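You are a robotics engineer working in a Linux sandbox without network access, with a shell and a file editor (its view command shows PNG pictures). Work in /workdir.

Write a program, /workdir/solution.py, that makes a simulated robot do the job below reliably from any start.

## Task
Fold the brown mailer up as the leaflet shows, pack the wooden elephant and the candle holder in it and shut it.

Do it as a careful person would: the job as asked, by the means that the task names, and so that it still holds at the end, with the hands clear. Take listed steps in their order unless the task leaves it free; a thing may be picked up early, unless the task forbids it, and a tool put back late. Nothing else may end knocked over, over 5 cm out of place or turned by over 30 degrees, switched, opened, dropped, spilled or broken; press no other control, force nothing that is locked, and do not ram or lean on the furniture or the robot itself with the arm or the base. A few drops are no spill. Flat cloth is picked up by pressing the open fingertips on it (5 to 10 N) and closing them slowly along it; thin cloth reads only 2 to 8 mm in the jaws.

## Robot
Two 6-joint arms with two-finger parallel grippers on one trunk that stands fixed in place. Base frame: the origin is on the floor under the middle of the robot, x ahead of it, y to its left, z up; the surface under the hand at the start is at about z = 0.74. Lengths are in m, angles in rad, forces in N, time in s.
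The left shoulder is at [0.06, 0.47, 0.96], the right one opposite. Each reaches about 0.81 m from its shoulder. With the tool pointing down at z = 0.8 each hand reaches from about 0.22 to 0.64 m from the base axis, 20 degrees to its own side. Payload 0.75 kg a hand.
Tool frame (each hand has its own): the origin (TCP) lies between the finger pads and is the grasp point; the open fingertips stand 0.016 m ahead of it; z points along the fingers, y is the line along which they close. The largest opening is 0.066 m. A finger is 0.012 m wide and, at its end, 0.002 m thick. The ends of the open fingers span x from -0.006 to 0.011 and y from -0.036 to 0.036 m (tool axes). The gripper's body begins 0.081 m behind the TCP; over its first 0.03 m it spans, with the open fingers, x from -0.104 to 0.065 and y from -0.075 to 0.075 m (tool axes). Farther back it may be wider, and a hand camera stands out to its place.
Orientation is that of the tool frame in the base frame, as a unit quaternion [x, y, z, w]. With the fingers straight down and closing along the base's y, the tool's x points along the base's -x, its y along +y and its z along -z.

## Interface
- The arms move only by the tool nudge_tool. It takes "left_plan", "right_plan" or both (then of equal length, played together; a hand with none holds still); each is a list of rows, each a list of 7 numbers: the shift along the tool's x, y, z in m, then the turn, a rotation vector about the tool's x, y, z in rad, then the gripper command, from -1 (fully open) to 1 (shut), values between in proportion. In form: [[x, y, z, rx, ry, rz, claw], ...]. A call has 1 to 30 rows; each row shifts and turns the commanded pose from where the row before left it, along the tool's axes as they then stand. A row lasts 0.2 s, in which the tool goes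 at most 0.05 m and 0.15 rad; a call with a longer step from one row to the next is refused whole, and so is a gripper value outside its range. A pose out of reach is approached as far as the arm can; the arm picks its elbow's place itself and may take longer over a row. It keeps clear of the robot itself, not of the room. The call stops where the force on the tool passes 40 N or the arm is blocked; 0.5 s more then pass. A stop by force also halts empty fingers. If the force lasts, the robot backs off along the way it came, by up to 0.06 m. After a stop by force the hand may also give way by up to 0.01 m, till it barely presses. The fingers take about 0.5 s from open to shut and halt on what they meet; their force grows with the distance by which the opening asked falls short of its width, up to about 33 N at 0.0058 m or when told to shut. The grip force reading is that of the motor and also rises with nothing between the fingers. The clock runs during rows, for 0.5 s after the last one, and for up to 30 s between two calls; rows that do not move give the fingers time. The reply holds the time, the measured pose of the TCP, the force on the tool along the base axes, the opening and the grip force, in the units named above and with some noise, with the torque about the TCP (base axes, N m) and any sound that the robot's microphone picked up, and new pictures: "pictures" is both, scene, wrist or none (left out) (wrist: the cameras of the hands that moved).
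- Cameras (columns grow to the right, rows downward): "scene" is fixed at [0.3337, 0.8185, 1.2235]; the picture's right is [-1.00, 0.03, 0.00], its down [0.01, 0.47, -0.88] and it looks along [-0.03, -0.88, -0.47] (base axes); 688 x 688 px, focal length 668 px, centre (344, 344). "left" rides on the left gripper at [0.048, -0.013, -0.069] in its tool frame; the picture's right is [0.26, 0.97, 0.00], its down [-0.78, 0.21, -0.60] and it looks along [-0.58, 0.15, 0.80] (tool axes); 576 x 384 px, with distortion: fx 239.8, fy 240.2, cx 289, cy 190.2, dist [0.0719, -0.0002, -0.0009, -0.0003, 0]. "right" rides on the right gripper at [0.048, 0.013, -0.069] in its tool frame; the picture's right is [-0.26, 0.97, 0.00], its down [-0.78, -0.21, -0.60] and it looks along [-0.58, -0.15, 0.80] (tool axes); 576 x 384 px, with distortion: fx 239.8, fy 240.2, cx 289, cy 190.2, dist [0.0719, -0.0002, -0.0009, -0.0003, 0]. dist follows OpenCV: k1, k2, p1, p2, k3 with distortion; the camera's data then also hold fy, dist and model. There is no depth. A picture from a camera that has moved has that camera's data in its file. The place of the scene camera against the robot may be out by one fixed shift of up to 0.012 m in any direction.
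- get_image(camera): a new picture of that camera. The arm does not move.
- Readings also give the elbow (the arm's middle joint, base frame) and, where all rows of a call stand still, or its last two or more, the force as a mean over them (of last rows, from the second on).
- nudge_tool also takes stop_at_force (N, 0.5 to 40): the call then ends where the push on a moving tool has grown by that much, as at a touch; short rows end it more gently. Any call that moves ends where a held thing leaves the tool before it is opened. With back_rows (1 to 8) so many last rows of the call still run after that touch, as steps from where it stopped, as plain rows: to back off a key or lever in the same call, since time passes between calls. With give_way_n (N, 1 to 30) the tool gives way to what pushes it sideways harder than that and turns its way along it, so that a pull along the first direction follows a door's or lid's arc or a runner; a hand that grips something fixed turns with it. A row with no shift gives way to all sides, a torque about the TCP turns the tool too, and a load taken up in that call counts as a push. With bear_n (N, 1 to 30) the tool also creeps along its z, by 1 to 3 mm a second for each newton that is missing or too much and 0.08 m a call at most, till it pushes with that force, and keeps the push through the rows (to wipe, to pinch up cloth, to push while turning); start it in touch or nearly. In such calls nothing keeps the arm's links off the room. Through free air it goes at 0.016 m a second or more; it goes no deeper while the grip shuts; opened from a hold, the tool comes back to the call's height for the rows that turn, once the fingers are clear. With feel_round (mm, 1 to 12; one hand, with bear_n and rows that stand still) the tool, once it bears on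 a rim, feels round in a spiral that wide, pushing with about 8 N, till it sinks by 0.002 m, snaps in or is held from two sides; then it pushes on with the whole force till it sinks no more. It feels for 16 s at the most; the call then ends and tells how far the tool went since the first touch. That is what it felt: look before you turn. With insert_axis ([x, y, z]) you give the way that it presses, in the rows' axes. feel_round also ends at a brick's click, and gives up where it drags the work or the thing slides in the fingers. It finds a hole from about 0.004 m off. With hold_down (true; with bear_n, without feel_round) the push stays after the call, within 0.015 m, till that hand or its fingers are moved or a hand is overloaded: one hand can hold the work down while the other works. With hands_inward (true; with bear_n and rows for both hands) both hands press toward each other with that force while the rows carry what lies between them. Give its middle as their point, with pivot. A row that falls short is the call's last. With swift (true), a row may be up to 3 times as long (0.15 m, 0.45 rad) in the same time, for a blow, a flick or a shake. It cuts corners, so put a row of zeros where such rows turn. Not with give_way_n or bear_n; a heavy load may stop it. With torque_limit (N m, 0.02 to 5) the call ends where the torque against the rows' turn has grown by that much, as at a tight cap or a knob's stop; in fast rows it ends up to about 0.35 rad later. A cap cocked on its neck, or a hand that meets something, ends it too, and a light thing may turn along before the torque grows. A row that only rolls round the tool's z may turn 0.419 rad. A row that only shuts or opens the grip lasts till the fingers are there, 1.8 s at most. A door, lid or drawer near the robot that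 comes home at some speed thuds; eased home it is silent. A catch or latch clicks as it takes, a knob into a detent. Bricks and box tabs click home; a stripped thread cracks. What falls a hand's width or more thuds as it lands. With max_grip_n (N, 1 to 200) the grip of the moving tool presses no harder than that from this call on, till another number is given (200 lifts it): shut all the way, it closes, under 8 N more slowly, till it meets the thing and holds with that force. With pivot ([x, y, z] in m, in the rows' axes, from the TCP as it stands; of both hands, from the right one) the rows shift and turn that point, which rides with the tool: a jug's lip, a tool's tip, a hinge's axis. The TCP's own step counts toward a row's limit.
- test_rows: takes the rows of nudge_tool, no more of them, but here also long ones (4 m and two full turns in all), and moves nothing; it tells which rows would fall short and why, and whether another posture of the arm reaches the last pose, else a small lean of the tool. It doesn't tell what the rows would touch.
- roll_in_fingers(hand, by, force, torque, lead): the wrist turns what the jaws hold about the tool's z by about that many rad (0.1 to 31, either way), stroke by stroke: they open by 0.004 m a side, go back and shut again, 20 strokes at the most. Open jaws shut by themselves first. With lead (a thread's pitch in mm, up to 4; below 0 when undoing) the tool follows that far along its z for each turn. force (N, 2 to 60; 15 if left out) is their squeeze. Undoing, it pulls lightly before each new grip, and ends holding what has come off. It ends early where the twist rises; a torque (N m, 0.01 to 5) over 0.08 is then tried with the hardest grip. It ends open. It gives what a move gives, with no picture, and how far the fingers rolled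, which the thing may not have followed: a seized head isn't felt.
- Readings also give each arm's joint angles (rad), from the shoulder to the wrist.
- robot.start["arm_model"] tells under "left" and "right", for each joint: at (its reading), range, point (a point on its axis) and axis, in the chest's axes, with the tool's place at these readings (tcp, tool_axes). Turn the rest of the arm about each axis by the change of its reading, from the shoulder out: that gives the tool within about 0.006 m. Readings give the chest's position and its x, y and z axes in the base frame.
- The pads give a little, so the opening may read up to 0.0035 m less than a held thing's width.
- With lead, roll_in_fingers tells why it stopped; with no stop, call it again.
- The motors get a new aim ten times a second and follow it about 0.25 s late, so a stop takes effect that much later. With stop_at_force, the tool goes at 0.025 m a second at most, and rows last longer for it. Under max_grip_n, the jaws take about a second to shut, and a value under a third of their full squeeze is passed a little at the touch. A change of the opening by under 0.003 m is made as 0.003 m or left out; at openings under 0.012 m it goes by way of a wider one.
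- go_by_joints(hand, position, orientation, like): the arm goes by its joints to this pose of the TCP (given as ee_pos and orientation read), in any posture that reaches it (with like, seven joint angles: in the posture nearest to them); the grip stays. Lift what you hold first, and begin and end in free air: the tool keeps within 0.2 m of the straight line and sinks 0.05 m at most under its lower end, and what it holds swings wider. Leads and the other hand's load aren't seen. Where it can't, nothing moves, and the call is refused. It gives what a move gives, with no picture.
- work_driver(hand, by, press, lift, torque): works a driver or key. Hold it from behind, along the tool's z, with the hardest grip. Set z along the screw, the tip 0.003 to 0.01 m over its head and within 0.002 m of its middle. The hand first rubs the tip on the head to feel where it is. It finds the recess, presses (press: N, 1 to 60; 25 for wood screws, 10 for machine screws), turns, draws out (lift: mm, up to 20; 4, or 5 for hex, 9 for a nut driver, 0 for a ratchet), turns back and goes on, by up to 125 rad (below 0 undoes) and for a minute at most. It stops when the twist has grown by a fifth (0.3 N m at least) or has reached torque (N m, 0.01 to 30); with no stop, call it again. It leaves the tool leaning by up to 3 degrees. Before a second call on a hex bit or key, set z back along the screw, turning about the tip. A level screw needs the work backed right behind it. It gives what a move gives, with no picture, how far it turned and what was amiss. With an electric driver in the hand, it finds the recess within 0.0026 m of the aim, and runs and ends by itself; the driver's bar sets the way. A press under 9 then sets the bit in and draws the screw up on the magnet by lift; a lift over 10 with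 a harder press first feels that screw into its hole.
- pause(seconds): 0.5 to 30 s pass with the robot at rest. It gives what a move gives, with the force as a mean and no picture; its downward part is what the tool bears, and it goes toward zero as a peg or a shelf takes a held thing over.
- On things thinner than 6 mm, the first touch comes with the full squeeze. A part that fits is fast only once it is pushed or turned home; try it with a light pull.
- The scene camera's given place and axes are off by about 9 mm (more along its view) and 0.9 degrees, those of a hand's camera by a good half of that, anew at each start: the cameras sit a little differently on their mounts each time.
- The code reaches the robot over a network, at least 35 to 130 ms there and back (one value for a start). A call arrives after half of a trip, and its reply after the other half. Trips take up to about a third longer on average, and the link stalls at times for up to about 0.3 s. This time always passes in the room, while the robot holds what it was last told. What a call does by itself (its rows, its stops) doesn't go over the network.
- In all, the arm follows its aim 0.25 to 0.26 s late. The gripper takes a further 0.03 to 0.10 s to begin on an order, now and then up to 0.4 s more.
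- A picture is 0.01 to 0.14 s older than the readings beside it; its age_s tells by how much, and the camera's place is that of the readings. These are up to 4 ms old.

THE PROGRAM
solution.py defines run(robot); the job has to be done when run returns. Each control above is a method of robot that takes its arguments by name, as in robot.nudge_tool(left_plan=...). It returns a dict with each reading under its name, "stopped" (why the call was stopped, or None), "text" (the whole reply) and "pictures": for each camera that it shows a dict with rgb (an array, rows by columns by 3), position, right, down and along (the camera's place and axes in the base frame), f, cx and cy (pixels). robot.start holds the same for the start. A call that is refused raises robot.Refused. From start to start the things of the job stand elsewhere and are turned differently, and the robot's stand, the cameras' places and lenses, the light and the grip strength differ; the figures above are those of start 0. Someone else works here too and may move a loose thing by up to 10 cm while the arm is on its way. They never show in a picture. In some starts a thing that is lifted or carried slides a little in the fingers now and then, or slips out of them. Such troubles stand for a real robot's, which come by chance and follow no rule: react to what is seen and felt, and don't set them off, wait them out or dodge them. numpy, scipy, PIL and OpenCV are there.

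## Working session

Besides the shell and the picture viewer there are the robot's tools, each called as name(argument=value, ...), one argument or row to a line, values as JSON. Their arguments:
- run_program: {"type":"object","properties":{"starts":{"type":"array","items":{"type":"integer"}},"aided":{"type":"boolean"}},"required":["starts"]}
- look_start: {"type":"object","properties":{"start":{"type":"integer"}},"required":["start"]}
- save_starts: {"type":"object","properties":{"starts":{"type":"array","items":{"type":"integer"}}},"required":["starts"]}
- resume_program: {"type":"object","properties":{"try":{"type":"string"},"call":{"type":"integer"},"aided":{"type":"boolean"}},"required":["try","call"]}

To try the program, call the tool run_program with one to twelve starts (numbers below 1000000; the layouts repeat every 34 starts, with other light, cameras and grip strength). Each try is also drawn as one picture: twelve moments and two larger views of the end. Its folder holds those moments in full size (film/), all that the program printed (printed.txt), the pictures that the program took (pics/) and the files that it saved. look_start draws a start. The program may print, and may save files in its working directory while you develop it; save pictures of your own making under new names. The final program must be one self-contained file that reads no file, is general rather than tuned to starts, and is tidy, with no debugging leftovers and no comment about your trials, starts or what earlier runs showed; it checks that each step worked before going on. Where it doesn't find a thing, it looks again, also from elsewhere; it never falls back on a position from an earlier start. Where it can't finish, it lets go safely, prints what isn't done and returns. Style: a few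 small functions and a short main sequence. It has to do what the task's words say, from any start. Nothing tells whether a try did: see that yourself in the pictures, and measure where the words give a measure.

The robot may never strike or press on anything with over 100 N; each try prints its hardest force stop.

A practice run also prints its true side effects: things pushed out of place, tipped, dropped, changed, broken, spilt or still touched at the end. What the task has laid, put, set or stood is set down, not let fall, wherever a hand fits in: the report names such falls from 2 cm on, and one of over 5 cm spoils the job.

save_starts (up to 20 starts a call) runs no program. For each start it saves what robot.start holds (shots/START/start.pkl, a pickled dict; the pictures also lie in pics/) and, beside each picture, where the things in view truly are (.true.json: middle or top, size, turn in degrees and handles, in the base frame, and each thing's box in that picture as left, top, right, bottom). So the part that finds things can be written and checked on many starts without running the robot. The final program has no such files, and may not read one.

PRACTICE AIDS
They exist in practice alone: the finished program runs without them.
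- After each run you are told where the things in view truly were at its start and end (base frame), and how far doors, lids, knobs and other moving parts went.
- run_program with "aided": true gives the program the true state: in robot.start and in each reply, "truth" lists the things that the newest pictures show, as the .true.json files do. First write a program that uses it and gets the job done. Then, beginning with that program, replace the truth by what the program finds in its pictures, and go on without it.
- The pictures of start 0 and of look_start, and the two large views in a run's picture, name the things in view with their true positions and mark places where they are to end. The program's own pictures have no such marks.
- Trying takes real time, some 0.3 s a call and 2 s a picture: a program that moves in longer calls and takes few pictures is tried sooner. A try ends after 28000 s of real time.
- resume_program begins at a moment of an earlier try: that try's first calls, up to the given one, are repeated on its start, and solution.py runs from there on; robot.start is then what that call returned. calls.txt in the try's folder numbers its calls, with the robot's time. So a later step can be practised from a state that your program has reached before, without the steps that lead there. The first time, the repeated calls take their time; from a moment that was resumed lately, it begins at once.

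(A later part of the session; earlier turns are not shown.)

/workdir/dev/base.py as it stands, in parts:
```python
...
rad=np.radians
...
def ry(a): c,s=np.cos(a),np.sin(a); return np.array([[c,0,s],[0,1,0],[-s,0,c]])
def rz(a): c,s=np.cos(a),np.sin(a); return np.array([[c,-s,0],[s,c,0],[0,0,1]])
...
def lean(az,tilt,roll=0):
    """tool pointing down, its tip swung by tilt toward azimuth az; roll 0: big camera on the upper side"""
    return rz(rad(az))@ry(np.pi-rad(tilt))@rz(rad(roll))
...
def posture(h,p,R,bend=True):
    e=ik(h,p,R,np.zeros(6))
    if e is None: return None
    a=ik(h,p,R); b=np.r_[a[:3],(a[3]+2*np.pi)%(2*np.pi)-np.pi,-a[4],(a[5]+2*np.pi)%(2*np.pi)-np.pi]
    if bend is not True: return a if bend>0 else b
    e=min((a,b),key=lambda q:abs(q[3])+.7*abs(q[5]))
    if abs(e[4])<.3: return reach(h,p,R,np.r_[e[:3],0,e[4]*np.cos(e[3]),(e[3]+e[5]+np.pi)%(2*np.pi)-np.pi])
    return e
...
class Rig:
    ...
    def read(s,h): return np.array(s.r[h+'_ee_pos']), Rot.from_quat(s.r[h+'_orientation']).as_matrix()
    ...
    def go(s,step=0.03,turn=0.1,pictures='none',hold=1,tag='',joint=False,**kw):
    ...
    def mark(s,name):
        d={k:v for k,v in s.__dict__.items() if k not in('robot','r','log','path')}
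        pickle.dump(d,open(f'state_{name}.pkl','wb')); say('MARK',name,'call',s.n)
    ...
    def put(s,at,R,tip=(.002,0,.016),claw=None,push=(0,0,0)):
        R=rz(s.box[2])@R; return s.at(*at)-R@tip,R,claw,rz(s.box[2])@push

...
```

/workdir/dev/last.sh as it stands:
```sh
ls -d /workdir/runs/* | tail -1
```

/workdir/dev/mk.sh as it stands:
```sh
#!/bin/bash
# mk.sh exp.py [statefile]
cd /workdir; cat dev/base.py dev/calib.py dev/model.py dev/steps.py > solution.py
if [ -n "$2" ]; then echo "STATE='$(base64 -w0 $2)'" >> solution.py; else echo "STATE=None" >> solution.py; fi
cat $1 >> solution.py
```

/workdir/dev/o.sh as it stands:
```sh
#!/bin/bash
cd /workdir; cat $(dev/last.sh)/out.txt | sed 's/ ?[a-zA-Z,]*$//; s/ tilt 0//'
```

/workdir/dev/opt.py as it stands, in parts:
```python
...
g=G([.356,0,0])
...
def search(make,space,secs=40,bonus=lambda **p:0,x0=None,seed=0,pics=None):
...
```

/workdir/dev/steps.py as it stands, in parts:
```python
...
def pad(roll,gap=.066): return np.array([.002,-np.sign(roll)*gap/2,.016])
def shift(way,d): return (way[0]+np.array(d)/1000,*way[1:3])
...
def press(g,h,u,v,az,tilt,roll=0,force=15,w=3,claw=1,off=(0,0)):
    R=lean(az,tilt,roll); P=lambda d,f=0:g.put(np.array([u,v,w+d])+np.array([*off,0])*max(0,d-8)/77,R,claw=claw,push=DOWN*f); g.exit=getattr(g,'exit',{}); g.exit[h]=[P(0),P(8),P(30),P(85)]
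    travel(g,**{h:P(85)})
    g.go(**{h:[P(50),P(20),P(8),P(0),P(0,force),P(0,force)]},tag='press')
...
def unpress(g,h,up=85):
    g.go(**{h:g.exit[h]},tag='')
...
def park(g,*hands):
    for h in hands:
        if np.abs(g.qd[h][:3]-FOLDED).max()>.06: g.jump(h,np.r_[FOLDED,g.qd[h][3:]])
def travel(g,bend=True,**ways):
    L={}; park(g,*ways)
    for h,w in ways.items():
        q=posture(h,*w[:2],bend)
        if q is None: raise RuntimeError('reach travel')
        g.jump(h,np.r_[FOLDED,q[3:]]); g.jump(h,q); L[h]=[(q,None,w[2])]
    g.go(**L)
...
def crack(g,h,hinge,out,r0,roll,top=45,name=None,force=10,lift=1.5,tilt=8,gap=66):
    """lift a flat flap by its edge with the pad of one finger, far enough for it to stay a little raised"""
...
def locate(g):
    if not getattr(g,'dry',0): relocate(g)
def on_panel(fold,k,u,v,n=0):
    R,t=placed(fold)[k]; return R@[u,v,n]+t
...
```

```bash
cd /workdir; cat >> dev/steps.py <<'E'
def jaws(g,s,u,outer,inner,roll=90,az=-90):
    """the two finger tips at (v, w) places in the plane across the side wall"""
    o,i=np.array(outer,float),np.array(inner,float); d=i-o; gap=min(66,np.linalg.norm(d)); tilt=np.degrees(np.arctan2(d[1],-d[0]))
    return tipway(g,s,u,o,tilt,gap,roll,az)
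def tipway(g,s,u,o,tilt,gap,roll=90,az=-90):
    return g.put((u,s*o[0],o[1]),lean(az*s,tilt,roll*s),pad(roll*s,gap/1000),1-gap/33)
def raise_way(g,s,a,u=0,roll=90):
    r=np.interp(a,[0,30,90],[82,70,50]); co,si=np.cos(rad(a)),np.sin(rad(a))
    return tipway(g,s,u,(93.3+r*co+3*si,2+r*si-2*co*(a>0)),np.interp(a,[0,90],[56,70]),0,roll)
ROLL=[((96,50),(73,112)),((96,50),(62,97)),((96,48),(51,80)),((96,44),(47,62)),((96,36),(50,44)),((96,28),(60,29)),((96,22),(72,22)),((96,20),(84,20))]
E
cat > /tmp/o5.py <<'E'
exec(open('/workdir/dev/opt.py').read())
g.box[0]=.39
import sys
roll=[90,-90][int(sys.argv[1])]
def make(hu,hv,haz,ht,hr,u):
    F=[];fo=dict(B=84,F=84,lid=4,lw=15,rw=15,rfe=88,rbe=88,lfe=88,lbe=88,ro=90,rt=90,ri=90);H=g.put((hu,hv,3),lean(haz,ht,hr),claw=1);T=['l.lo','l.li','l.lt']
    for a in(0,45,90): F.append(({'left':raise_way(g,1,a,u,roll),'right':H},dict(fo,lo=a,li=25),T))
    for k,ph in((0,25),(3,90),(5,135),(7,180)): F.append(({'left':jaws(g,1,u,*ROLL[k],roll),'right':H},dict(fo,lo=90,li=min(ph,90),lt=max(0,ph-90)),T+['l.lfe','l.lbe']))
    return F
search(make,dict(hu=(-30,25),hv=(-60,10),haz=(45,110),ht=(5,45),hr=(-120,120),u=(-20,10)),80,lambda u,hv,**k:u*.1+hv*.05,pics=[0,3,5],x0=dict(hu=-10,hv=-40,haz=80,ht=25,hr=-90,u=-10))
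E
python /tmp/o5.py 1 & python /tmp/o5.py 0; wait
```

```text
328 -9.9 {'hu': -14, 'hv': -26, 'haz': 73, 'ht': 18, 'hr': -44, 'u': 10}
   l.rail/table=-8@0 l.neck/lw=-3@6 l.neck/lid=-2@5 l.bigcam/lid=-1@5 l.bigcam/tk=-1@5 l.neck/tk=-0@5 hands=1@5 [0.8 0.8 1.3 0.  1.  0.8] [ 0.9  0.8  1.5  0.2  0.6 -1.3]
360 -9.3 {'hu': -30, 'hv': 10, 'haz': 88, 'ht': 20, 'hr': -120, 'u': 10}
   l.rail/table=-8@0 l.limit=-8@6 l.cam/lw=-5@6 l.cam/lid=-3@5 r.finger/F=-1@0 hands=-1@5 l.swing=2@4 [ 0.8  0.8  1.3 -3.1 -1.   0.8] [ 0.9  0.8  1.4  0.3  0.7 -2.9]
```

```bash
cd /workdir; python - <<'E'
s=open('dev/steps.py').read()
s=s[:s.index('def jaws(')]
s+='''def jaws(g,s,u,outer,inner,side=0):
    """the two finger tips at (v, w) places in the plane across the side wall"""
    o,i=np.array(outer,float),np.array(inner,float); d=i-o; gap=min(66,np.linalg.norm(d)); tilt=np.degrees(np.arctan2(d[1],-d[0]))
    return tipway(g,s,u,o,tilt,gap,side)
def tipway(g,s,u,o,tilt,gap=66,side=0):
    return g.put((u,s*o[0],o[1]),lean(-90*s,tilt,90*s)@ry(rad(side)),pad(90*s,gap/1000),1-gap/33)
def raise_way(g,s,a,u=0,side=0):
    r=np.interp(a,[0,90],[77,72]); co,si=np.cos(rad(a)),np.sin(rad(a))
    return tipway(g,s,u,(93.3+r*co+1*si,2+r*si),np.interp(a,[0,60],[57,76]),66,side)
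ROLL=[((96,50),(80,114)),((96,50),(70,106)),((96,50),(60,95)),((96,48),(51,80)),((96,44),(47,62)),((96,36),(50,44)),((96,28),(60,29)),((96,22),(72,22)),((96,20),(84,20))]
'''
open('dev/steps.py','w').write(s)
E
cat > /tmp/o5.py <<'E'
exec(open('/workdir/dev/opt.py').read())
g.box[0]=.39
import sys
def make(hu,hv,haz,ht,hr,u,side):
    F=[];fo=dict(B=84,F=84,lid=4,lw=20,rw=15,rfe=88,rbe=88,lfe=88,lbe=88,ro=90,rt=90,ri=90);H=g.put((hu,hv,3),lean(haz,ht,hr),claw=1);T=['l.lo','l.li','l.lt']
    for a in(0,45,90): F.append(({'left':raise_way(g,1,a,u),'right':H,'bendl':1},dict(fo,lo=a,li=30),T))
    for k,ph in((0,25),(4,90),(6,135),(8,180)): F.append(({'left':jaws(g,1,u,*ROLL[k],side),'right':H},dict(fo,lo=90,li=min(ph,90),lt=max(0,ph-90)),T+['l.lfe','l.lbe']))
    return F
search(make,dict(hu=(-30,25),hv=(-60,10),haz=(45,110),ht=(5,45),hr=(-120,120),u=(-15,10),side=(-15,15)),80,lambda u,hv,side,**k:u*.1+hv*.05-abs(side)*.1,pics=[0,3,5],x0=dict(hu=-10,hv=-40,haz=80,ht=25,hr=[-90,0][int(sys.argv[1])],u=-10,side=0))
E
python /tmp/o5.py 1 & python /tmp/o5.py 0; wait
```

```text
345 -12.8 {'hu': -10, 'hv': 10, 'haz': 77, 'ht': 43, 'hr': 120, 'u': -8, 'side': 15}
   l.limit=-9@4 r.rail/ro=-4@0 r.rail/rfe=-4@0 r.rail/ri=-4@0 r.rail/F=-3@0 r.rail/rt=-1@0 r.finger/F=2@0 [ 1.   0.7  1.6  2.8 -0.8  1.2] [0.9 0.8 1.7 1.6 0.3 0.1]
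348 -12.8 {'hu': -4, 'hv': 10, 'haz': 76, 'ht': 43, 'hr': 120, 'u': -9, 'side': 15}
   l.limit=-9@4 r.rail/ro=-4@0 r.rail/ri=-4@0 r.rail/rfe=-4@0 r.rail/F=-3@0 r.rail/rt=-2@0 r.bigcam/rw=3@0 [ 1.   0.7  1.6  2.8 -0.8  1.2] [0.9 0.8 1.7 1.6 0.3 0.2]
```

```bash
cd /workdir; cat > /tmp/t.py <<'E'
exec(open('/workdir/dev/opt.py').read())
g.box[0]=.39
for side in(0,10,-10):
  print('side',side)
  for w in [tipway(g,1,0,(220,0),8)]+[raise_way(g,1,a) for a in(0,45,90)]+[jaws(g,1,-8,*x,side) for x in ROLL[::2]]:
    print(posture('left',*w[:2],1).round(2),w[1][:,2].round(2))
E
python /tmp/t.py
```

```text
side 0
[ 0.66  0.57  1.83  0.18  0.66 -2.62] [ 0.   -0.14 -0.99]
[0.39 0.66 2.05 1.66 0.89 2.08] [ 0.   -0.84 -0.54]
[0.38 0.63 2.07 1.77 1.12 2.03] [ 0.   -0.95 -0.32]
[0.49 0.65 2.   1.89 1.13 2.05] [ 0.   -0.97 -0.24]
[0.49 0.71 2.01 1.93 1.15 1.98] [ 0.   -0.97 -0.24]
[0.61 0.55 1.94 1.53 0.7  2.47] [ 0.   -0.78 -0.62]
[ 0.79  0.59  1.63  0.38  0.71 -2.62] [ 0.   -0.34 -0.94]
[ 0.88  0.74  1.38  0.02  1.   -2.27] [ 0.   -0.03 -1.  ]
[ 0.87  0.74  1.41  0.    0.99 -2.27] [ 0. -0. -1.]
side 10
[ 0.66  0.57  1.83  0.18  0.66 -2.62] [ 0.   -0.14 -0.99]
[0.39 0.66 2.05 1.66 0.89 2.08] [ 0.   -0.84 -0.54]
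[0.38 0.63 2.07 1.77 1.12 2.03] [ 0.   -0.95 -0.32]
[0.49 0.65 2.   1.89 1.13 2.05] [ 0.   -0.97 -0.24]
[0.56 0.68 2.13 2.21 1.11 1.8 ] [ 0.17 -0.96 -0.24]
[0.68 0.5  2.06 1.91 0.55 2.16] [ 0.17 -0.77 -0.62]
[ 0.86  0.53  1.75  0.2   0.49 -2.41] [ 0.17 -0.34 -0.92]
[ 0.94  0.68  1.51 -0.17  0.83 -2.09] [ 0.17 -0.03 -0.98]
[ 0.93  0.68  1.54 -0.19  0.82 -2.09] [ 0.17 -0.   -0.98]
side -10
[ 0.66  0.57  1.83  0.18  0.66 -2.62] [ 0.   -0.14 -0.99]
[0.39 0.66 2.05 1.66 0.89 2.08] [ 0.   -0.84 -0.54]
[0.38 0.63 2.07 1.77 1.12 2.03] [ 0.   -0.95 -0.32]
[0.49 0.65 2.   1.89 1.13 2.05] [ 0.   -0.97 -0.24]
[0.46 0.77 1.86 1.69 1.23 2.14] [-0.17 -0.96 -0.24]
[0.56 0.62 1.79 1.29 0.88 2.66] [-0.17 -0.77 -0.62]
[ 0.74  0.67  1.49  0.47  0.94 -2.71] [-0.17 -0.34 -0.92]
[ 0.82  0.82  1.23  0.16  1.19 -2.39] [-0.17 -0.03 -0.98]
[ 0.82  0.82  1.26  0.14  1.18 -2.39] [-0.17 -0.   -0.98]
```

```bash
cd /workdir; python - <<'E'
s=open('dev/steps.py').read()
s=s[:s.index('def tipway(')]
s+='''def tipway(g,s,u,o,tilt,gap=66,side=0):
    return g.put((u,s*o[0],o[1]),lean(-90*s,tilt,-90*s)@ry(rad(-side)),pad(-90*s,gap/1000),1-gap/33)
def raise_way(g,s,a,u=0,side=0):
    r=np.interp(a,[0,90],[77,72]); co,si=np.cos(rad(a)),np.sin(rad(a))
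    return tipway(g,s,u,(93.3+r*co+1*si,2+r*si),np.interp(a,[0,60],[57,76]),66,side)
ROLL=[((96,50),(80,114)),((96,50),(70,106)),((96,50),(60,95)),((96,46),(52,80)),((96,38),(50,62)),((96,28),(53,45)),((96,22),(62,32)),((96,20),(73,24)),((96,20),(84,20))]
'''
open('dev/steps.py','w').write(s)
E
cat > /tmp/o5.py <<'E'
exec(open('/workdir/dev/opt.py').read())
g.box[0]=.39
import sys
def make(hu,hv,haz,ht,hr,u,side,k0,k1):
    F=[];fo=dict(B=84,F=84,lid=4,lw=15,rw=15,rfe=88,rbe=88,lfe=88,lbe=88,ro=90,rt=90,ri=90);H=g.put((hu,hv,3),lean(haz,ht,hr),claw=1);T=['l.lo','l.li','l.lt']
    for a in(0,): F.append(({'left':raise_way(g,1,a,u),'right':H,'bendl':1},dict(fo,lo=a,li=30),T))
    for k,ph in((0,25),(2,45),(3,70),(4,90),(5,115),(6,135),(8,180)): F.append(({'left':jaws(g,1,u,*ROLL[k],side*np.interp(k,[k0/10,k1/10],[0,1])),'right':H},dict(fo,lo=90,li=min(ph,90),lt=max(0,ph-90)),T+['l.lfe','l.lbe']))
    return F
search(make,dict(hu=(-30,25),hv=(-60,10),haz=(45,110),ht=(5,45),hr=(-120,120),u=(-20,10),side=(10,35),k0=(20,45),k1=(50,80)),100,lambda u,hv,side,**k:u*.1+hv*.05-abs(side)*.1,pics=[0,4,7],x0=dict(hu=-10,hv=-40,haz=80,ht=25,hr=[-90,0][int(sys.argv[1])],u=-10,side=25,k0=35,k1=70))
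E
python /tmp/o5.py 1 & python /tmp/o5.py 0; wait
```

```text
374 -0.0 {'hu': -9, 'hv': -35, 'haz': 90, 'ht': 8, 'hr': -72, 'u': -8, 'side': 27, 'k0': 29, 'k1': 54}
   l.sing=7@5 r.cam/lid=10@0 hands=11@7 l.bigcam/lw=12@3 r.cam/rt=14@0 l.finger/F=14@7 r.cam/rw=15@0 [ 1.   0.6  1.7 -0.7  0.7  1.6] [ 0.9  0.8  1.3  0.1  0.9 -2. ]
397 -0.6 {'hu': -5, 'hv': -41, 'haz': 45, 'ht': 5, 'hr': -120, 'u': -13, 'side': 27, 'k0': 27, 'k1': 59}
   l.sing=10@6 hands=10@7 l.finger/F=11@7 r.cam/lid=11@0 l.bigcam/lw=13@3 r.rail/li=14@3 r.cam/rw=15@0 [ 1.   0.6  1.7 -0.7  0.7  1.6] [ 0.9  0.8  1.3 -0.   0.9 -1.9]
```

View /workdir/pics/a.png

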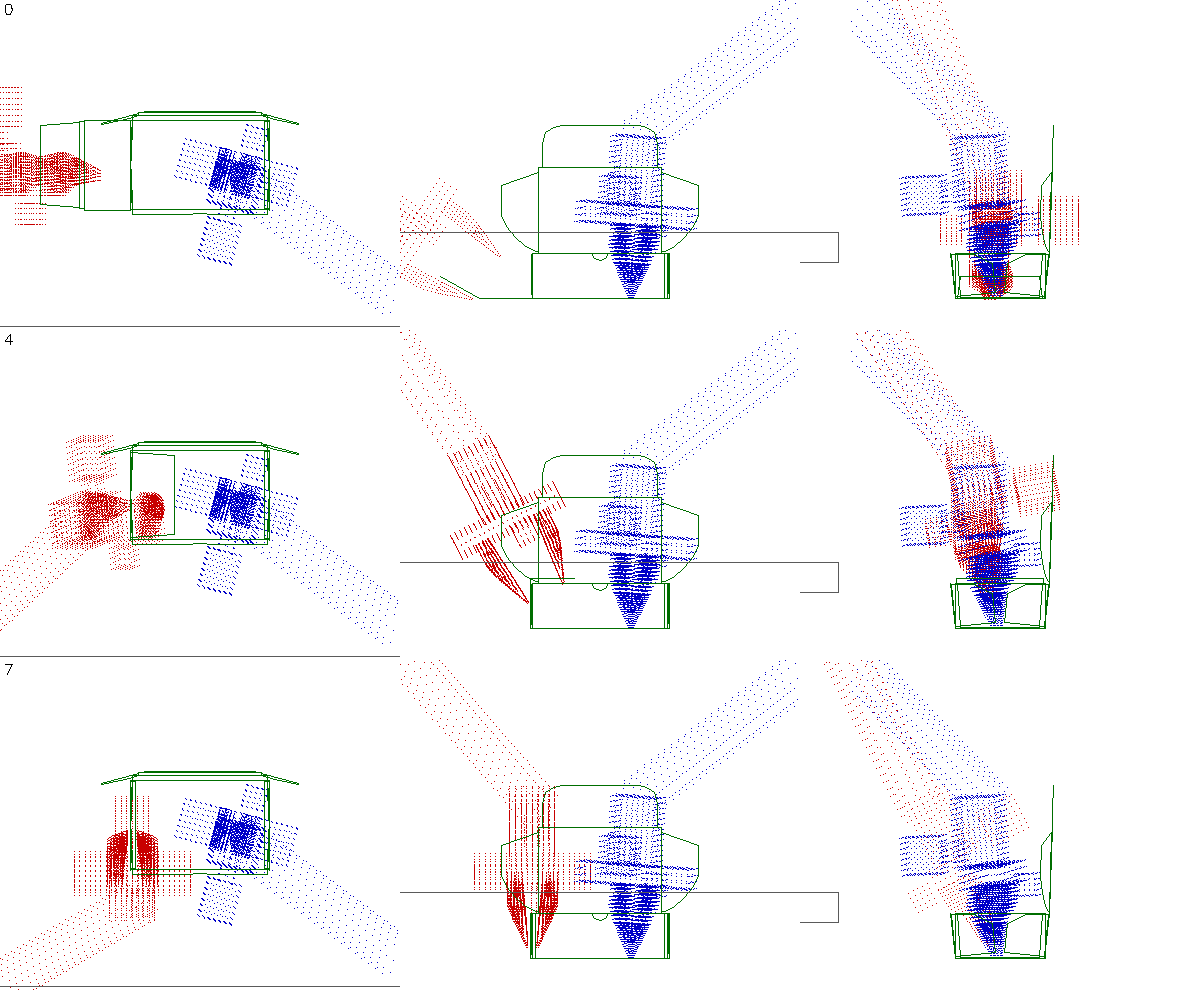

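```bash
cd /workdir; cat >> dev/steps.py <<'E'
def hold_side(g,s):
    press(g,'right' if s>0 else 'left',-12,-45*s,90*s,13,-72*s,force=17,off=(0,0))
def nudge_walls(g,s):
    h='left' if s>0 else 'right'
    for wall,e,az in(('B',1,-90),('F',-1,-90)):
        P=lambda a:g.put(on_panel({wall:a},wall,e*(59+42),s*80,-5),lean(s*az,55,s*90),claw=1)
        away=rz(g.box[2])@(0,s*70,50)
        if wall=='B': travel(g,-1,**{h:shift(P(45),away)})
        g.go(**{h:[shift(P(45),away),P(45),P(70),P(80),P(92)]},tag='wall',fold={wall:88}); g.go(**{h:[P(70),shift(P(70),away)]},tag='off',fold={wall:83})
    park(g,h)
def side_wall(g,s):
    h='left' if s>0 else 'right'; k=h[0]
    crack(g,h,(0,161.1*s),(0,s),59.4,-90*s,top=70,name=k+'i',force=12)
    g.go(**{h:[tipway(g,s,0,(245,60),57),tipway(g,s,0,(240,12),57),tipway(g,s,0,(230,1),57),tipway(g,s,0,(200,1),57),tipway(g,s,0,(180,1),57),raise_way(g,s,0)]},tag='under',fold={k+'i':32})
    for A in((4,8,12,20,30,45),(60,70,80,90)): g.go(**{h:[raise_way(g,s,a) for a in A]},tag='raise',fold={k+'o':A[-1]},pictures='scene')
    g.mark('p7')
def roll(g,s):
    h='left' if s>0 else 'right'; k=h[0]
    for i,(x,ph) in enumerate(zip(ROLL,(30,32,45,70,90,115,135,160,180))):
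        g.go(**{h:jaws(g,s,-8,*x,27*np.interp(i,[2.8,5.7],[0,1]))},step=.01,turn=.06,tag='roll',fold={k+'i':min(ph,90),k+'t':max(0,ph-90)},pictures='both' if i in(4,6,8) else 'scene')
    g.go(**{h:(*g.goal[h],1)},hold=5,max_grip_n=20,tag='pinch',pictures='scene')
    g.go(**{h:(*g.goal[h],.3)},hold=3,tag='open',pictures='scene'); g.go(**{h:shift((*g.goal[h],.3),(0,0,90))},tag='out',pictures='scene')
E
cat > dev/e4.py <<'E'
def main(g):
    g.fold.update(F=64,B=70)
    nudge_walls(g,-1); unpress(g,'left'); locate(g)
    hold_side(g,-1); side_wall(g,-1); roll(g,-1)
E
dev/mk.sh dev/e4.py runs/037_start5/state_p6.pkl; python dev/dry.py
```

```text
calls 217
0  (15) l.cam/lfe=7@10
3 wall (7) r.rail/rw=0@4 r.finger/B=0@4 r.finger/rbe=0@4 r.finger/rw=0@4
5 wall (12) r.finger/F=0@10 r.finger/rfe=0@10
20 under (15) r.finger/table=2@12
27 roll (5) r.finger/ri=1@4
31 roll (3) hands=19@2
32 pinch (1) r.finger/rfe=0@0 r.finger/ro=0@0 r.finger/rt=0@0
```

```bash
cd /workdir; sed -i "s/(('B',1,-90),('F',-1,-90))/(('B',1,-115),('F',-1,-80))/" dev/steps.py; dev/mk.sh dev/e4.py runs/037_start5/state_p6.pkl; python dev/dry.py | head -5
```

```text
calls 217
0  (15) l.cam/lfe=7@10
1  (15) r.cam/leaflet=-2@14
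3 wall (7) r.cam/leaflet=-15@2 r.rail/leaflet=-11@2 r.rail/rw=0@4 r.finger/rw=0@4 r.finger/B=0@6 r.finger/rbe=0@6
5 wall (13) r.finger/F=0@12 r.finger/rfe=0@12
```

resume_program(
  try="037_start5",
  call=181,
  aided=true,
)

```text
start 5: the program ran to its end; ended at 506 s after 36 calls; force stops 0; side effects: gift box is still touched; picture: runs/038_start5/film.png
truly, at the start (base frame, m): brown mailer middle [0.315, -0.041, 0.741], turned -87.0 degrees; wooden elephant middle [0.385, 0.263, 0.748], turned -159.0 degrees; brown mailer inside top [0.319, -0.04, 0.743], turned -87.0 degrees; candle holder middle [0.342, -0.339, 0.75], turned -90.0 degrees; brown mailer right inner wall middle [0.325, -0.231, 0.741], turned to 0.0 degrees (shut 90.0, open 0.0); brown mailer right wall top middle [0.323, -0.198, 0.741], turned to 0.0 degrees (shut 90.0, open 0.0); brown mailer right back ear middle [0.409, -0.152, 0.741], turned to 0.0 degrees (shut 90.0, open 0.0); brown mailer right outer wall middle [0.321, -0.164, 0.741], turned to -0.0 degrees (shut 90.0, open 0.0); brown mailer right lid wing middle [0.498, -0.136, 0.741], turned to 0.0 degrees (shut 90.0, open 0.0); brown mailer right front ear middle [0.233, -0.161, 0.741], turned to -0.0 degrees (shut 90.0, open 0.0); brown mailer left outer wall middle [0.308, 0.083, 0.741], turned to -0.0 degrees (shut 90.0, open 0.0); brown mailer left wall top middle [0.306, 0.117, 0.741], turned to 0.0 degrees (shut 90.0, open 0.0); brown mailer left front ear middle [0.22, 0.071, 0.741], turned to -0.0 degrees (shut 90.0, open 0.0); brown mailer left inner wall middle [0.304, 0.15, 0.741], turned to 0.0 degrees (shut 90.0, open 0.0); brown mailer back wall middle [0.404, -0.036, 0.741],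 turned to -0.0 degrees (shut 90.0, open 0.0); brown mailer left back ear middle [0.397, 0.08, 0.741], turned to 0.0 degrees (shut 90.0, open 0.0)
truly, at the end (base frame, m): brown mailer middle [0.402, 0.005, 0.741], turned -89.0 degrees; wooden elephant middle [0.265, 0.448, 0.748], turned -160.0 degrees; candle holder middle [0.264, -0.451, 0.75], turned -90.0 degrees; brown mailer right inner wall middle [0.405, -0.088, 0.821], turned to 4.9 degrees (shut 90.0, open 0.0); brown mailer left front ear middle [0.352, 0.093, 0.779], turned to 91.7 degrees (shut 90.0, open 0.0); brown mailer right wall top middle [0.405, -0.112, 0.799], turned to 69.3 degrees (shut 90.0, open 0.0); brown mailer front wall middle [0.33, 0.004, 0.769], turned to 63.7 degrees (shut 90.0, open 0.0); brown mailer left outer wall middle [0.4, 0.129, 0.742], turned to 0.0 degrees (shut 90.0, open 0.0); brown mailer left back ear middle [0.451, 0.097, 0.78], turned to 89.3 degrees (shut 90.0, open 0.0); brown mailer right front ear middle [0.356, -0.08, 0.779], turned to 102.1 degrees (shut 90.0, open 0.0); brown mailer right outer wall middle [0.405, -0.101, 0.769], turned to 63.9 degrees (shut 90.0, open 0.0); brown mailer back wall middle [0.477, 0.007, 0.768], turned to 60.5 degrees (shut 90.0, open 0.0); brown mailer right back ear middle [0.455, -0.082, 0.78], turned to 93.1 degrees (shut 90.0, open 0.0); brown mailer left wall top middle [0.399, 0.163, 0.742], turned to -0.0 degrees (shut 90.0, open 0.0); brown mailer right lid wing middle [0.518, -0.096, 0.848], turned to 14.3 degrees (shut 90.0, open 0.0); brown mailer left inner wall middle [0.398, 0.196, 0.742], turned to 0.0 degrees (shut 90.0, open 0.0)
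truly, parts that move: brown mailer right inner wall turns from 90 (shut) to 0 (open) degrees: 0 at the start, -15.1 to 75.5 on the way, 4.9 at the end; brown mailer right wall top turns from 90 (shut) to 0 (open) degrees: 0 at the start, -0.3 to 126.6 on the way, 69.3 at the end; brown mailer right back ear turns from 90 (shut) to 0 (open) degrees: 0 at the start, -1 to 160.5 on the way, 93.1 at the end; brown mailer right outer wall turns from 90 (shut) to 0 (open) degrees: -0 at the start, -0 to 112.3 on the way, 63.9 at the end; brown mailer right lid wing turns from 90 (shut) to 0 (open) degrees: 0 at the start, 0 to 33.6 on the way, 14.3 at the end; brown mailer right front ear turns from 90 (shut) to 0 (open) degrees: -0 at the start, -0.4 to 172 on the way, 102.1 at the end; brown mailer left outer wall turns from 90 (shut) to 0 (open) degrees: -0 at the start, -0 to -0 on the way, 0 at the end; brown mailer left wall top turns from 90 (shut) to 0 (open) degrees: 0 at the start, -0.1 to 0.2 on the way, -0 at the end
```

```bash
cd /workdir; dev/o.sh
```

```text
#185 wall |r e[11 -7  6] r2 F[17  2 -4] w0  || [0.403, 0.005, 0.741] 1 B=81 lid=-9 rw=34
#186 off |r e[ 1 -1  2] r0 F[13  5 -5] w0  || rw=14
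#187 wall |r e[-5 -1 -2] r1 F[-11  -8   7] w0  || F=90 lid=0
#188 off |r e[-1  1 -1] r0 F[ 5  6 -6] w0  || F=80
#195 press |l e[ 0  0 -1] r0 F[ 7 -8 21] w0  || 
#199 edge |l e[ 0  0 -1] r0 F[ 3 11 23] w0 |r e[-1  0  2] r1 F[ -4 -22  15] w66  || 
#201 crack |l e[ 0  0 -1] r0 F[ 7 -2 22] w0 |r e[-1  4  5] r1 F[ -9 -12  16] w66  || ri=76
#202 cracked |l e[-1  0 -1] r0 F[-2  1 17] w0 |r e[3 2 2] r0 F[ 4  4 -4] w66  || ri=36
#203 under |r e[ 0 -1  0] r0 F[-6 -4  5] w66  || 
#204 raise |r e[ 1 -1 -2] r0 F[-2 -3  1] w66  || ro=37 rt=5 ri=45
#205 raise |r e[1 0 4] r0 F[-6 -5  8] w65  || B=79 rbe=88 ro=85 ri=43
MARK p7 call 205
#206 roll |r e[ 8  3 19] r3 F[ 4  0 16] w63  || rbe=98 ro=92 rt=2 ri=37
#207 roll |r e[ 7  4 21] r3 F[ 0 -3  8] w63  || rt=0
#208 roll |r e[ 7  3 22] r3 F[-3 -4  7] w59  || [0.402, 0.005, 0.741] 1 rbe=95
#209 roll |r e[ 7  6 25] r3 F[-4 -4 10] w55  || rfe=110 rbe=109 ro=94 rt=5 ri=42
#210 roll |r e[ 7  9 33] r4 F[-3 -3 18] w50  || F=78 rfe=133 rbe=130 ro=96 rt=8 ri=46
#211 roll |r e[ 6 19 43] r6 F[-6 -1 33] w45  || F=70 B=69 rbe=150 ro=106 ri=40
#212 roll |r e[ 6 23 48] r6 F[-5  0 31] w34  || F=64 B=64 ro=109 rt=13 ri=38
#213 roll |r e[ 6 26 49] r7 F[-8 -5 30] w21  || F=60 B=60 rfe=154 rbe=152 ro=112 ri=45
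#214 roll |r e[ 6 28 49] r7 F[-6 -1 28] w11  || F=58 B=57 rfe=150 rbe=147 rt=11 ri=56
#215 pinch |r e[ 7 24 39] r6 F[ 0  4 22] w0  || B=55 rfe=158 rbe=156 ro=110 rt=111 ri=-10
#216 open |r e[ 6 27 41] r6 F[ 1 10 28] w21  || rfe=162 rbe=160 ro=104 rt=127 ri=-15
#217 out |r e[-1  0 -1] r0 F[ 0  0 -5] w23  || F=64 B=60 rfe=102 rbe=93 ro=64 rt=69 ri=5
```

```bash
cd /workdir; python - <<'E'
s=open('dev/steps.py').read()
import re
s=re.sub(r'ROLL=.*\n','ROLL=[((94,75),(66,108)),((100,70),(61,101)),((106,58),(60,99)),((104,46),(54,88)),((97,42),(49,72)),((96,34),(49,56)),((96,26),(54,42)),((96,22),(63,30)),((96,20),(73,24)),((96,20),(84,20))]\n',s)
s=s.replace("zip(ROLL,(30,32,45,70,90,115,135,160,180))","zip(ROLL,(40,45,48,62,82,100,120,140,160,180))").replace("27*np.interp(i,[2.8,5.7],[0,1])","27*np.interp(i,[3.6,6.7],[0,1])").replace("i in(4,6,8)","i in(5,7,9)")
open('dev/steps.py','w').write(s)
E
cat > dev/e4.py <<'E'
def main(g):
    roll(g,-1)
E
dev/mk.sh dev/e4.py runs/038_start5/state_p7.pkl; python dev/dry.py
```

```text
calls 218
0 roll (8) r.rail/ri=8@2 r.finger/ri=0@4
6 roll (3) r.finger/ri=0@2
9 roll (3) hands=19@2
10 pinch (1) r.finger/rfe=0@0 r.finger/ro=0@0 r.finger/rt=0@0
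```

resume_program(
  try="038_start5",
  call=205,
  aided=true,
)

```text
start 5: the program ran to its end; ended at 498 s after 7 calls; force stops 1, the hardest at 48 N; side effects: gift box is still touched; gift box right inner is still touched; picture: runs/039_start5/film.png
truly, at the start (base frame, m): brown mailer middle [0.315, -0.041, 0.741], turned -87.0 degrees; wooden elephant middle [0.385, 0.263, 0.748], turned -159.0 degrees; brown mailer inside top [0.319, -0.04, 0.743], turned -87.0 degrees; candle holder middle [0.342, -0.339, 0.75], turned -90.0 degrees; brown mailer right inner wall middle [0.325, -0.231, 0.741], turned to 0.0 degrees (shut 90.0, open 0.0); brown mailer right wall top middle [0.323, -0.198, 0.741], turned to 0.0 degrees (shut 90.0, open 0.0); brown mailer right back ear middle [0.409, -0.152, 0.741], turned to 0.0 degrees (shut 90.0, open 0.0); brown mailer right outer wall middle [0.321, -0.164, 0.741], turned to -0.0 degrees (shut 90.0, open 0.0); brown mailer right lid wing middle [0.498, -0.136, 0.741], turned to 0.0 degrees (shut 90.0, open 0.0); brown mailer right front ear middle [0.233, -0.161, 0.741], turned to -0.0 degrees (shut 90.0, open 0.0); brown mailer left outer wall middle [0.308, 0.083, 0.741], turned to -0.0 degrees (shut 90.0, open 0.0); brown mailer left wall top middle [0.306, 0.117, 0.741], turned to 0.0 degrees (shut 90.0, open 0.0); brown mailer left front ear middle [0.22, 0.071, 0.741], turned to -0.0 degrees (shut 90.0, open 0.0); brown mailer left inner wall middle [0.304, 0.15, 0.741], turned to 0.0 degrees (shut 90.0, open 0.0); brown mailer back wall middle [0.404, -0.036, 0.741], turned to -0.0 degrees (shut 90.0, open 0.0); brown mailer left back ear middle [0.397, 0.08, 0.741],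 turned to 0.0 degrees (shut 90.0, open 0.0)
truly, at the end (base frame, m): brown mailer middle [0.403, 0.006, 0.741], turned -89.0 degrees; wooden elephant middle [0.265, 0.448, 0.748], turned -160.0 degrees; brown mailer inside top [0.407, 0.006, 0.743], turned -89.0 degrees; candle holder middle [0.264, -0.451, 0.75], turned -90.0 degrees; brown mailer right inner wall middle [0.404, -0.053, 0.797], turned to 66.5 degrees (shut 90.0, open 0.0); brown mailer right wall top middle [0.405, -0.083, 0.805], turned to 42.9 degrees (shut 90.0, open 0.0); brown mailer left front ear middle [0.369, 0.094, 0.77], turned to 91.7 degrees (shut 90.0, open 0.0); brown mailer right outer wall middle [0.405, -0.087, 0.772], turned to 91.5 degrees (shut 90.0, open 0.0); brown mailer front wall middle [0.345, 0.004, 0.772], turned to 91.2 degrees (shut 90.0, open 0.0); brown mailer right front ear middle [0.364, -0.066, 0.77], turned to 138.1 degrees (shut 90.0, open 0.0); brown mailer left back ear middle [0.44, 0.097, 0.775], turned to 89.3 degrees (shut 90.0, open 0.0); brown mailer right back ear middle [0.444, -0.08, 0.775], turned to 96.4 degrees (shut 90.0, open 0.0); brown mailer left outer wall middle [0.4, 0.13, 0.742], turned to 0.0 degrees (shut 90.0, open 0.0); brown mailer back wall middle [0.468, 0.007, 0.772], turned to 79.0 degrees (shut 90.0, open 0.0); brown mailer right lid wing middle [0.482, -0.096, 0.86], turned to 14.3 degrees (shut 90.0, open 0.0); brown mailer left wall top middle [0.399, 0.164, 0.742], turned to -0.0 degrees (shut 90.0, open 0.0)
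truly, parts that move: brown mailer right inner wall turns from 90 (shut) to 0 (open) degrees: 0 at the start, 0 to 97.8 on the way, 66.5 at the end; brown mailer right wall top turns from 90 (shut) to 0 (open) degrees: 0 at the start, -0.1 to 44.3 on the way, 42.9 at the end; brown mailer right back ear turns from 90 (shut) to 0 (open) degrees: 0 at the start, 0 to 97.2 on the way, 96.4 at the end; brown mailer right outer wall turns from 90 (shut) to 0 (open) degrees: -0 at the start, -0 to 91.6 on the way, 91.5 at the end; brown mailer right lid wing turns from 90 (shut) to 0 (open) degrees: 0 at the start, 0 to 33.6 on the way, 14.3 at the end; brown mailer right front ear turns from 90 (shut) to 0 (open) degrees: -0 at the start, -0 to 142.2 on the way, 138.1 at the end; brown mailer left outer wall turns from 90 (shut) to 0 (open) degrees: -0 at the start, -0 to -0 on the way, 0 at the end; brown mailer left wall top turns from 90 (shut) to 0 (open) degrees: 0 at the start, 0 to 0 on the way, -0 at the end
```

```bash
cd /workdir; dev/o.sh
```

```text
#206 roll |r e[ 3 -1  3] r0 F[ 0 -2 -4] w42  || [0.402, 0.005, 0.741] 1 ro=83
#207 roll |r e[2 2 7] r1 F[-1 -3 -1] w51  || ro=80 ri=53
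#208 roll |r e[ 3  5 11] r1 F[-2  0 14] w60  || rbe=86 ro=75 rt=14 ri=97
#209 roll |r e[ 3 10 23] r2 F[-9 -6 22] w63  || F=83 rfe=118 ro=82
#210 roll |r e[ 2 14 27] r3 F[-8 -3 24] w54  || F=92 rfe=142 rbe=97 ro=92
#211 roll |r e[ 1 14 36] r4 F[-5 -2 23] w50  || [0.403, 0.005, 0.741] 1 rfe=140 rt=16 ri=95
#212 roll |r e[ 3 18 43] r5 F[-1 -2  4] w44 stopped in row 4 (right hand): the force on the tool passed its limit at 48 N (the reading || [0.403, 0.006, 0.741] 1 rt=44 ri=65
RuntimeError('stopped') ['run166', 'main435', 'roll430', 'go127']
```

```bash
cd /workdir; python - <<'E'
s=open('dev/steps.py').read()
import re
s=re.sub(r'ROLL=.*\n','ROLL=[((97,40),(75,96)),((97,40),(60,90)),((97,38),(51,74)),((96,32),(49,56)),((96,26),(54,42)),((96,22),(63,30)),((96,20),(73,24)),((96,20),(84,20))]\n',s)
s=s.replace("zip(ROLL,(40,45,48,62,82,100,120,140,160,180))","zip(ROLL,(40,55,82,100,120,140,160,180))").replace("27*np.interp(i,[3.6,6.7],[0,1])","27*np.interp(i,[1.6,4.7],[0,1])").replace("i in(5,7,9)","i in(3,5,7)").replace("fold={k+'i':min(ph,90)","fold={k+'o':90,k+'i':min(ph,90)")
s=s.replace("""    for i,(x,ph) in""","""    g.go(**{h:[raise_way(g,s,a) for a in(75,60,48)]+[tipway(g,s,0,(185,57),76)]},tag='back',fold={k+'o':50},pictures='scene')
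    g.go(**{h:[jaws(g,s,-8,(185,40),(163,96)),jaws(g,s,-8,(160,40),(138,96))]},tag='again',pictures='scene')
    for i,(x,ph) in""")
open('dev/steps.py','w').write(s)
E
dev/mk.sh dev/e4.py runs/038_start5/state_p7.pkl; python dev/dry.py
```

```text
calls 218
0 back (5) r.finger/ri=0@2
6 roll (4) r.finger/ri=0@2
9 roll (3) hands=19@2
10 pinch (1) r.finger/rfe=0@0 r.finger/ro=0@0 r.finger/rt=0@0
```

resume_program(
  try="038_start5",
  call=205,
  aided=true,
)

```text
start 5: the program ran to its end; ended at 501 s after 8 calls; force stops 0; side effects: gift box is still touched; gift box right side is still touched; gift box right inner is still touched; picture: runs/040_start5/film.png
truly, at the start (base frame, m): brown mailer middle [0.315, -0.041, 0.741], turned -87.0 degrees; wooden elephant middle [0.385, 0.263, 0.748], turned -159.0 degrees; brown mailer inside top [0.319, -0.04, 0.743], turned -87.0 degrees; candle holder middle [0.342, -0.339, 0.75], turned -90.0 degrees; brown mailer right inner wall middle [0.325, -0.231, 0.741], turned to 0.0 degrees (shut 90.0, open 0.0); brown mailer right wall top middle [0.323, -0.198, 0.741], turned to 0.0 degrees (shut 90.0, open 0.0); brown mailer right back ear middle [0.409, -0.152, 0.741], turned to 0.0 degrees (shut 90.0, open 0.0); brown mailer right outer wall middle [0.321, -0.164, 0.741], turned to -0.0 degrees (shut 90.0, open 0.0); brown mailer right lid wing middle [0.498, -0.136, 0.741], turned to 0.0 degrees (shut 90.0, open 0.0); brown mailer right front ear middle [0.233, -0.161, 0.741], turned to -0.0 degrees (shut 90.0, open 0.0); brown mailer left outer wall middle [0.308, 0.083, 0.741], turned to -0.0 degrees (shut 90.0, open 0.0); brown mailer left wall top middle [0.306, 0.117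, 0.741], turned to 0.0 degrees (shut 90.0, open 0.0); brown mailer left front ear middle [0.22, 0.071, 0.741], turned to -0.0 degrees (shut 90.0, open 0.0); brown mailer left inner wall middle [0.304, 0.15, 0.741], turned to 0.0 degrees (shut 90.0, open 0.0); brown mailer back wall middle [0.404, -0.036, 0.741], turned to -0.0 degrees (shut 90.0, open 0.0); brown mailer left back ear middle [0.397, 0.08, 0.741], turned to 0.0 degrees (shut 90.0, open 0.0)
truly, at the end (base frame, m): brown mailer middle [0.402, 0.005, 0.741], turned -89.0 degrees; wooden elephant middle [0.265, 0.448, 0.748], turned -160.0 degrees; brown mailer inside top [0.406, 0.005, 0.743], turned -89.0 degrees; candle holder middle [0.264, -0.451, 0.75], turned -90.0 degrees; brown mailer right inner wall middle [0.404, -0.067, 0.785], turned to 126.6 degrees (shut 90.0, open 0.0); brown mailer right outer wall middle [0.405, -0.088, 0.772], turned to 90.4 degrees (shut 90.0, open 0.0); brown mailer right wall top middle [0.405, -0.087, 0.806], turned to 15.6 degrees (shut 90.0, open 0.0); brown mailer right front ear middle [0.366, -0.085, 0.775], turned to 90.3 degrees (shut 90.0, open 0.0); brown mailer left front ear middle [0.362, 0.094, 0.775], turned to 91.7 degrees (shut 90.0, open 0.0); brown mailer right back ear middle [0.444, -0.084, 0.775], turned to 90.0 degrees (shut 90.0, open 0.0); brown mailer left back ear middle [0.44, 0.096, 0.775], turned to 89.3 degrees (shut 90.0, open 0.0); brown mailer front wall middle [0.338, 0.004, 0.771], turned to 79.6 degrees (shut 90.0, open 0.0); brown mailer left outer wall middle [0.4, 0.129, 0.742], turned to 0.0 degrees (shut 90.0, open 0.0); brown mailer back wall middle [0.468, 0.007, 0.772], turned to 78.1 degrees (shut 90.0, open 0.0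); brown mailer left wall top middle [0.399, 0.163, 0.742], turned to -0.0 degrees (shut 90.0, open 0.0); brown mailer right lid wing middle [0.483, -0.097, 0.86], turned to 14.3 degrees (shut 90.0, open 0.0)
truly, parts that move: brown mailer right inner wall turns from 90 (shut) to 0 (open) degrees: 0 at the start, 0 to 126.6 on the way, 126.6 at the end; brown mailer right wall top turns from 90 (shut) to 0 (open) degrees: 0 at the start, 0 to 15.6 on the way, 15.6 at the end; brown mailer right back ear turns from 90 (shut) to 0 (open) degrees: 0 at the start, 0 to 100.3 on the way, 90 at the end; brown mailer right outer wall turns from 90 (shut) to 0 (open) degrees: -0 at the start, -0 to 92.3 on the way, 90.4 at the end; brown mailer right lid wing turns from 90 (shut) to 0 (open) degrees: 0 at the start, 0 to 14.3 on the way, 14.3 at the end; brown mailer right front ear turns from 90 (shut) to 0 (open) degrees: -0 at the start, -0 to 102.1 on the way, 90.3 at the end; brown mailer left outer wall turns from 90 (shut) to 0 (open) degrees: -0 at the start, -0 to -0 on the way, 0 at the end; brown mailer left wall top turns from 90 (shut) to 0 (open) degrees: 0 at the start, 0 to 0 on the way, -0 at the end
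```

```bash
cd /workdir; dev/o.sh
```

```text
#206 back |r e[-1  1  0] r0 F[1 1 2] w66  || rbe=81 ro=39 rt=1 ri=36
#207 again |r e[-1  0  0] r0 F[-6 -3  5] w60  || ro=52
#208 roll |r e[ 0 -1 -1] r0 F[-6 -6  6] w60  || [0.402, 0.005, 0.741] 1 rbe=88 ro=85 rt=4 ri=45
#209 roll |r e[ 0  0 -1] r0 F[ 0 -2 -4] w60  || rbe=91 ro=90 rt=6 ri=54
#210 roll |r e[2 1 1] r0 F[-1 -2 -4] w58  || rbe=100 ro=92 rt=11 ri=71
#211 roll |r e[2 1 4] r1 F[-2 -3  0] w52  || rbe=96 ri=92
#212 roll |r e[4 2 7] r1 F[ 1 -2  8] w45  || rbe=100 ri=110
#213 roll |r e[4 1 6] r1 F[-1  2  3] w34 stopped in row 4 (right hand): the held thing left the tool; the commanded pose is now the || rfe=90 rbe=90 ro=90 rt=16 ri=127
RuntimeError('stopped') ['run166', 'main437', 'roll432', 'go127']
```

```bash
cd /workdir; python - <<'E'
import pickle
L=pickle.load(open('runs/040_start5/log.pkl','rb'))
print(L[-1]['text']); print([k for k in L[-1]])
for x in L[-2:]: print(x['left_ee_pos'],x['left_wrist_force'],x['cmd']['left'][0])
E
ls runs/040_start5/pics | tail -5
```

```text
time: 501.4
left_ee_pos: [0.3902, 0.0611, 0.761]
left_orientation: [0.979, 0.171, -0.045, 0.104]
left_wrist_force: [-0.1, 0.1, 1.9]
left_ft_torque: [0.06, 0.04, 0.04]
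left_grip_width: 0.0
left_gripper_force: 19.0
left_joint angles: [0.82, 0.787, 0.0, 1.401, 0.255, 0.84, -2.136]
left_elbow: [0.234, 0.284, 1.1289]
right_ee_pos: [0.4012, -0.0815, 0.7855]
right_orientation: [-0.002, 0.966, 0.101, 0.24]
right_wrist_force: [-0.7, 1.5, 2.6]
right_ft_torque: [-0.26, 0.01, -0.04]
right_grip_width: 0.0338
right_gripper_force: 2.8
right_joint angles: [0.953, 0.606, 0.0, 1.763, -0.721, 0.41, 1.564]
right_elbow: [0.1869, -0.291, 1.173]
right joints allow a turn about the tool's z of: [1.396, -4.538]
chest position: [-0.0003, 0.0002, 0.96]
chest axes: [[1.0, 0.0, 0.0002], [0.0, 1.0, 0.0], [-0.0002, 0.0, 1.0]]
stopped in row 4 (right hand): the held thing left the tool; the commanded pose is now the measured one
['stopped', 'text', 'time', 'left_ee_pos', 'left_orientation', 'left_wrist_force', 'left_ft_torque', 'left_grip_width', 'left_gripper_force', 'left_joint angles', 'left_elbow', 'right_ee_pos', 'right_orientation', 'right_wrist_force', 'right_ft_torque', 'right_grip_width', 'right_gripper_force', 'right_joint angles', 'right_elbow', "right joints allow a turn about the tool's z of", 'chest position', 'chest axes', 'stopped in row 4 (right hand)', 'truth', 'pictures', 'n', 'tag', 'qc', 'goal', 'cmd']
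[0.3903, 0.0613, 0.7612] [0.8, -1.5, 19.6] [0.38092172 0.07052401 0.74171278]
[0.3902, 0.0611, 0.761] [-0.1, 0.1, 1.9] [0.38092172 0.07052401 0.74171278]
264_scene.png
265_right.json
265_right.png
265_scene.json
265_scene.png
```

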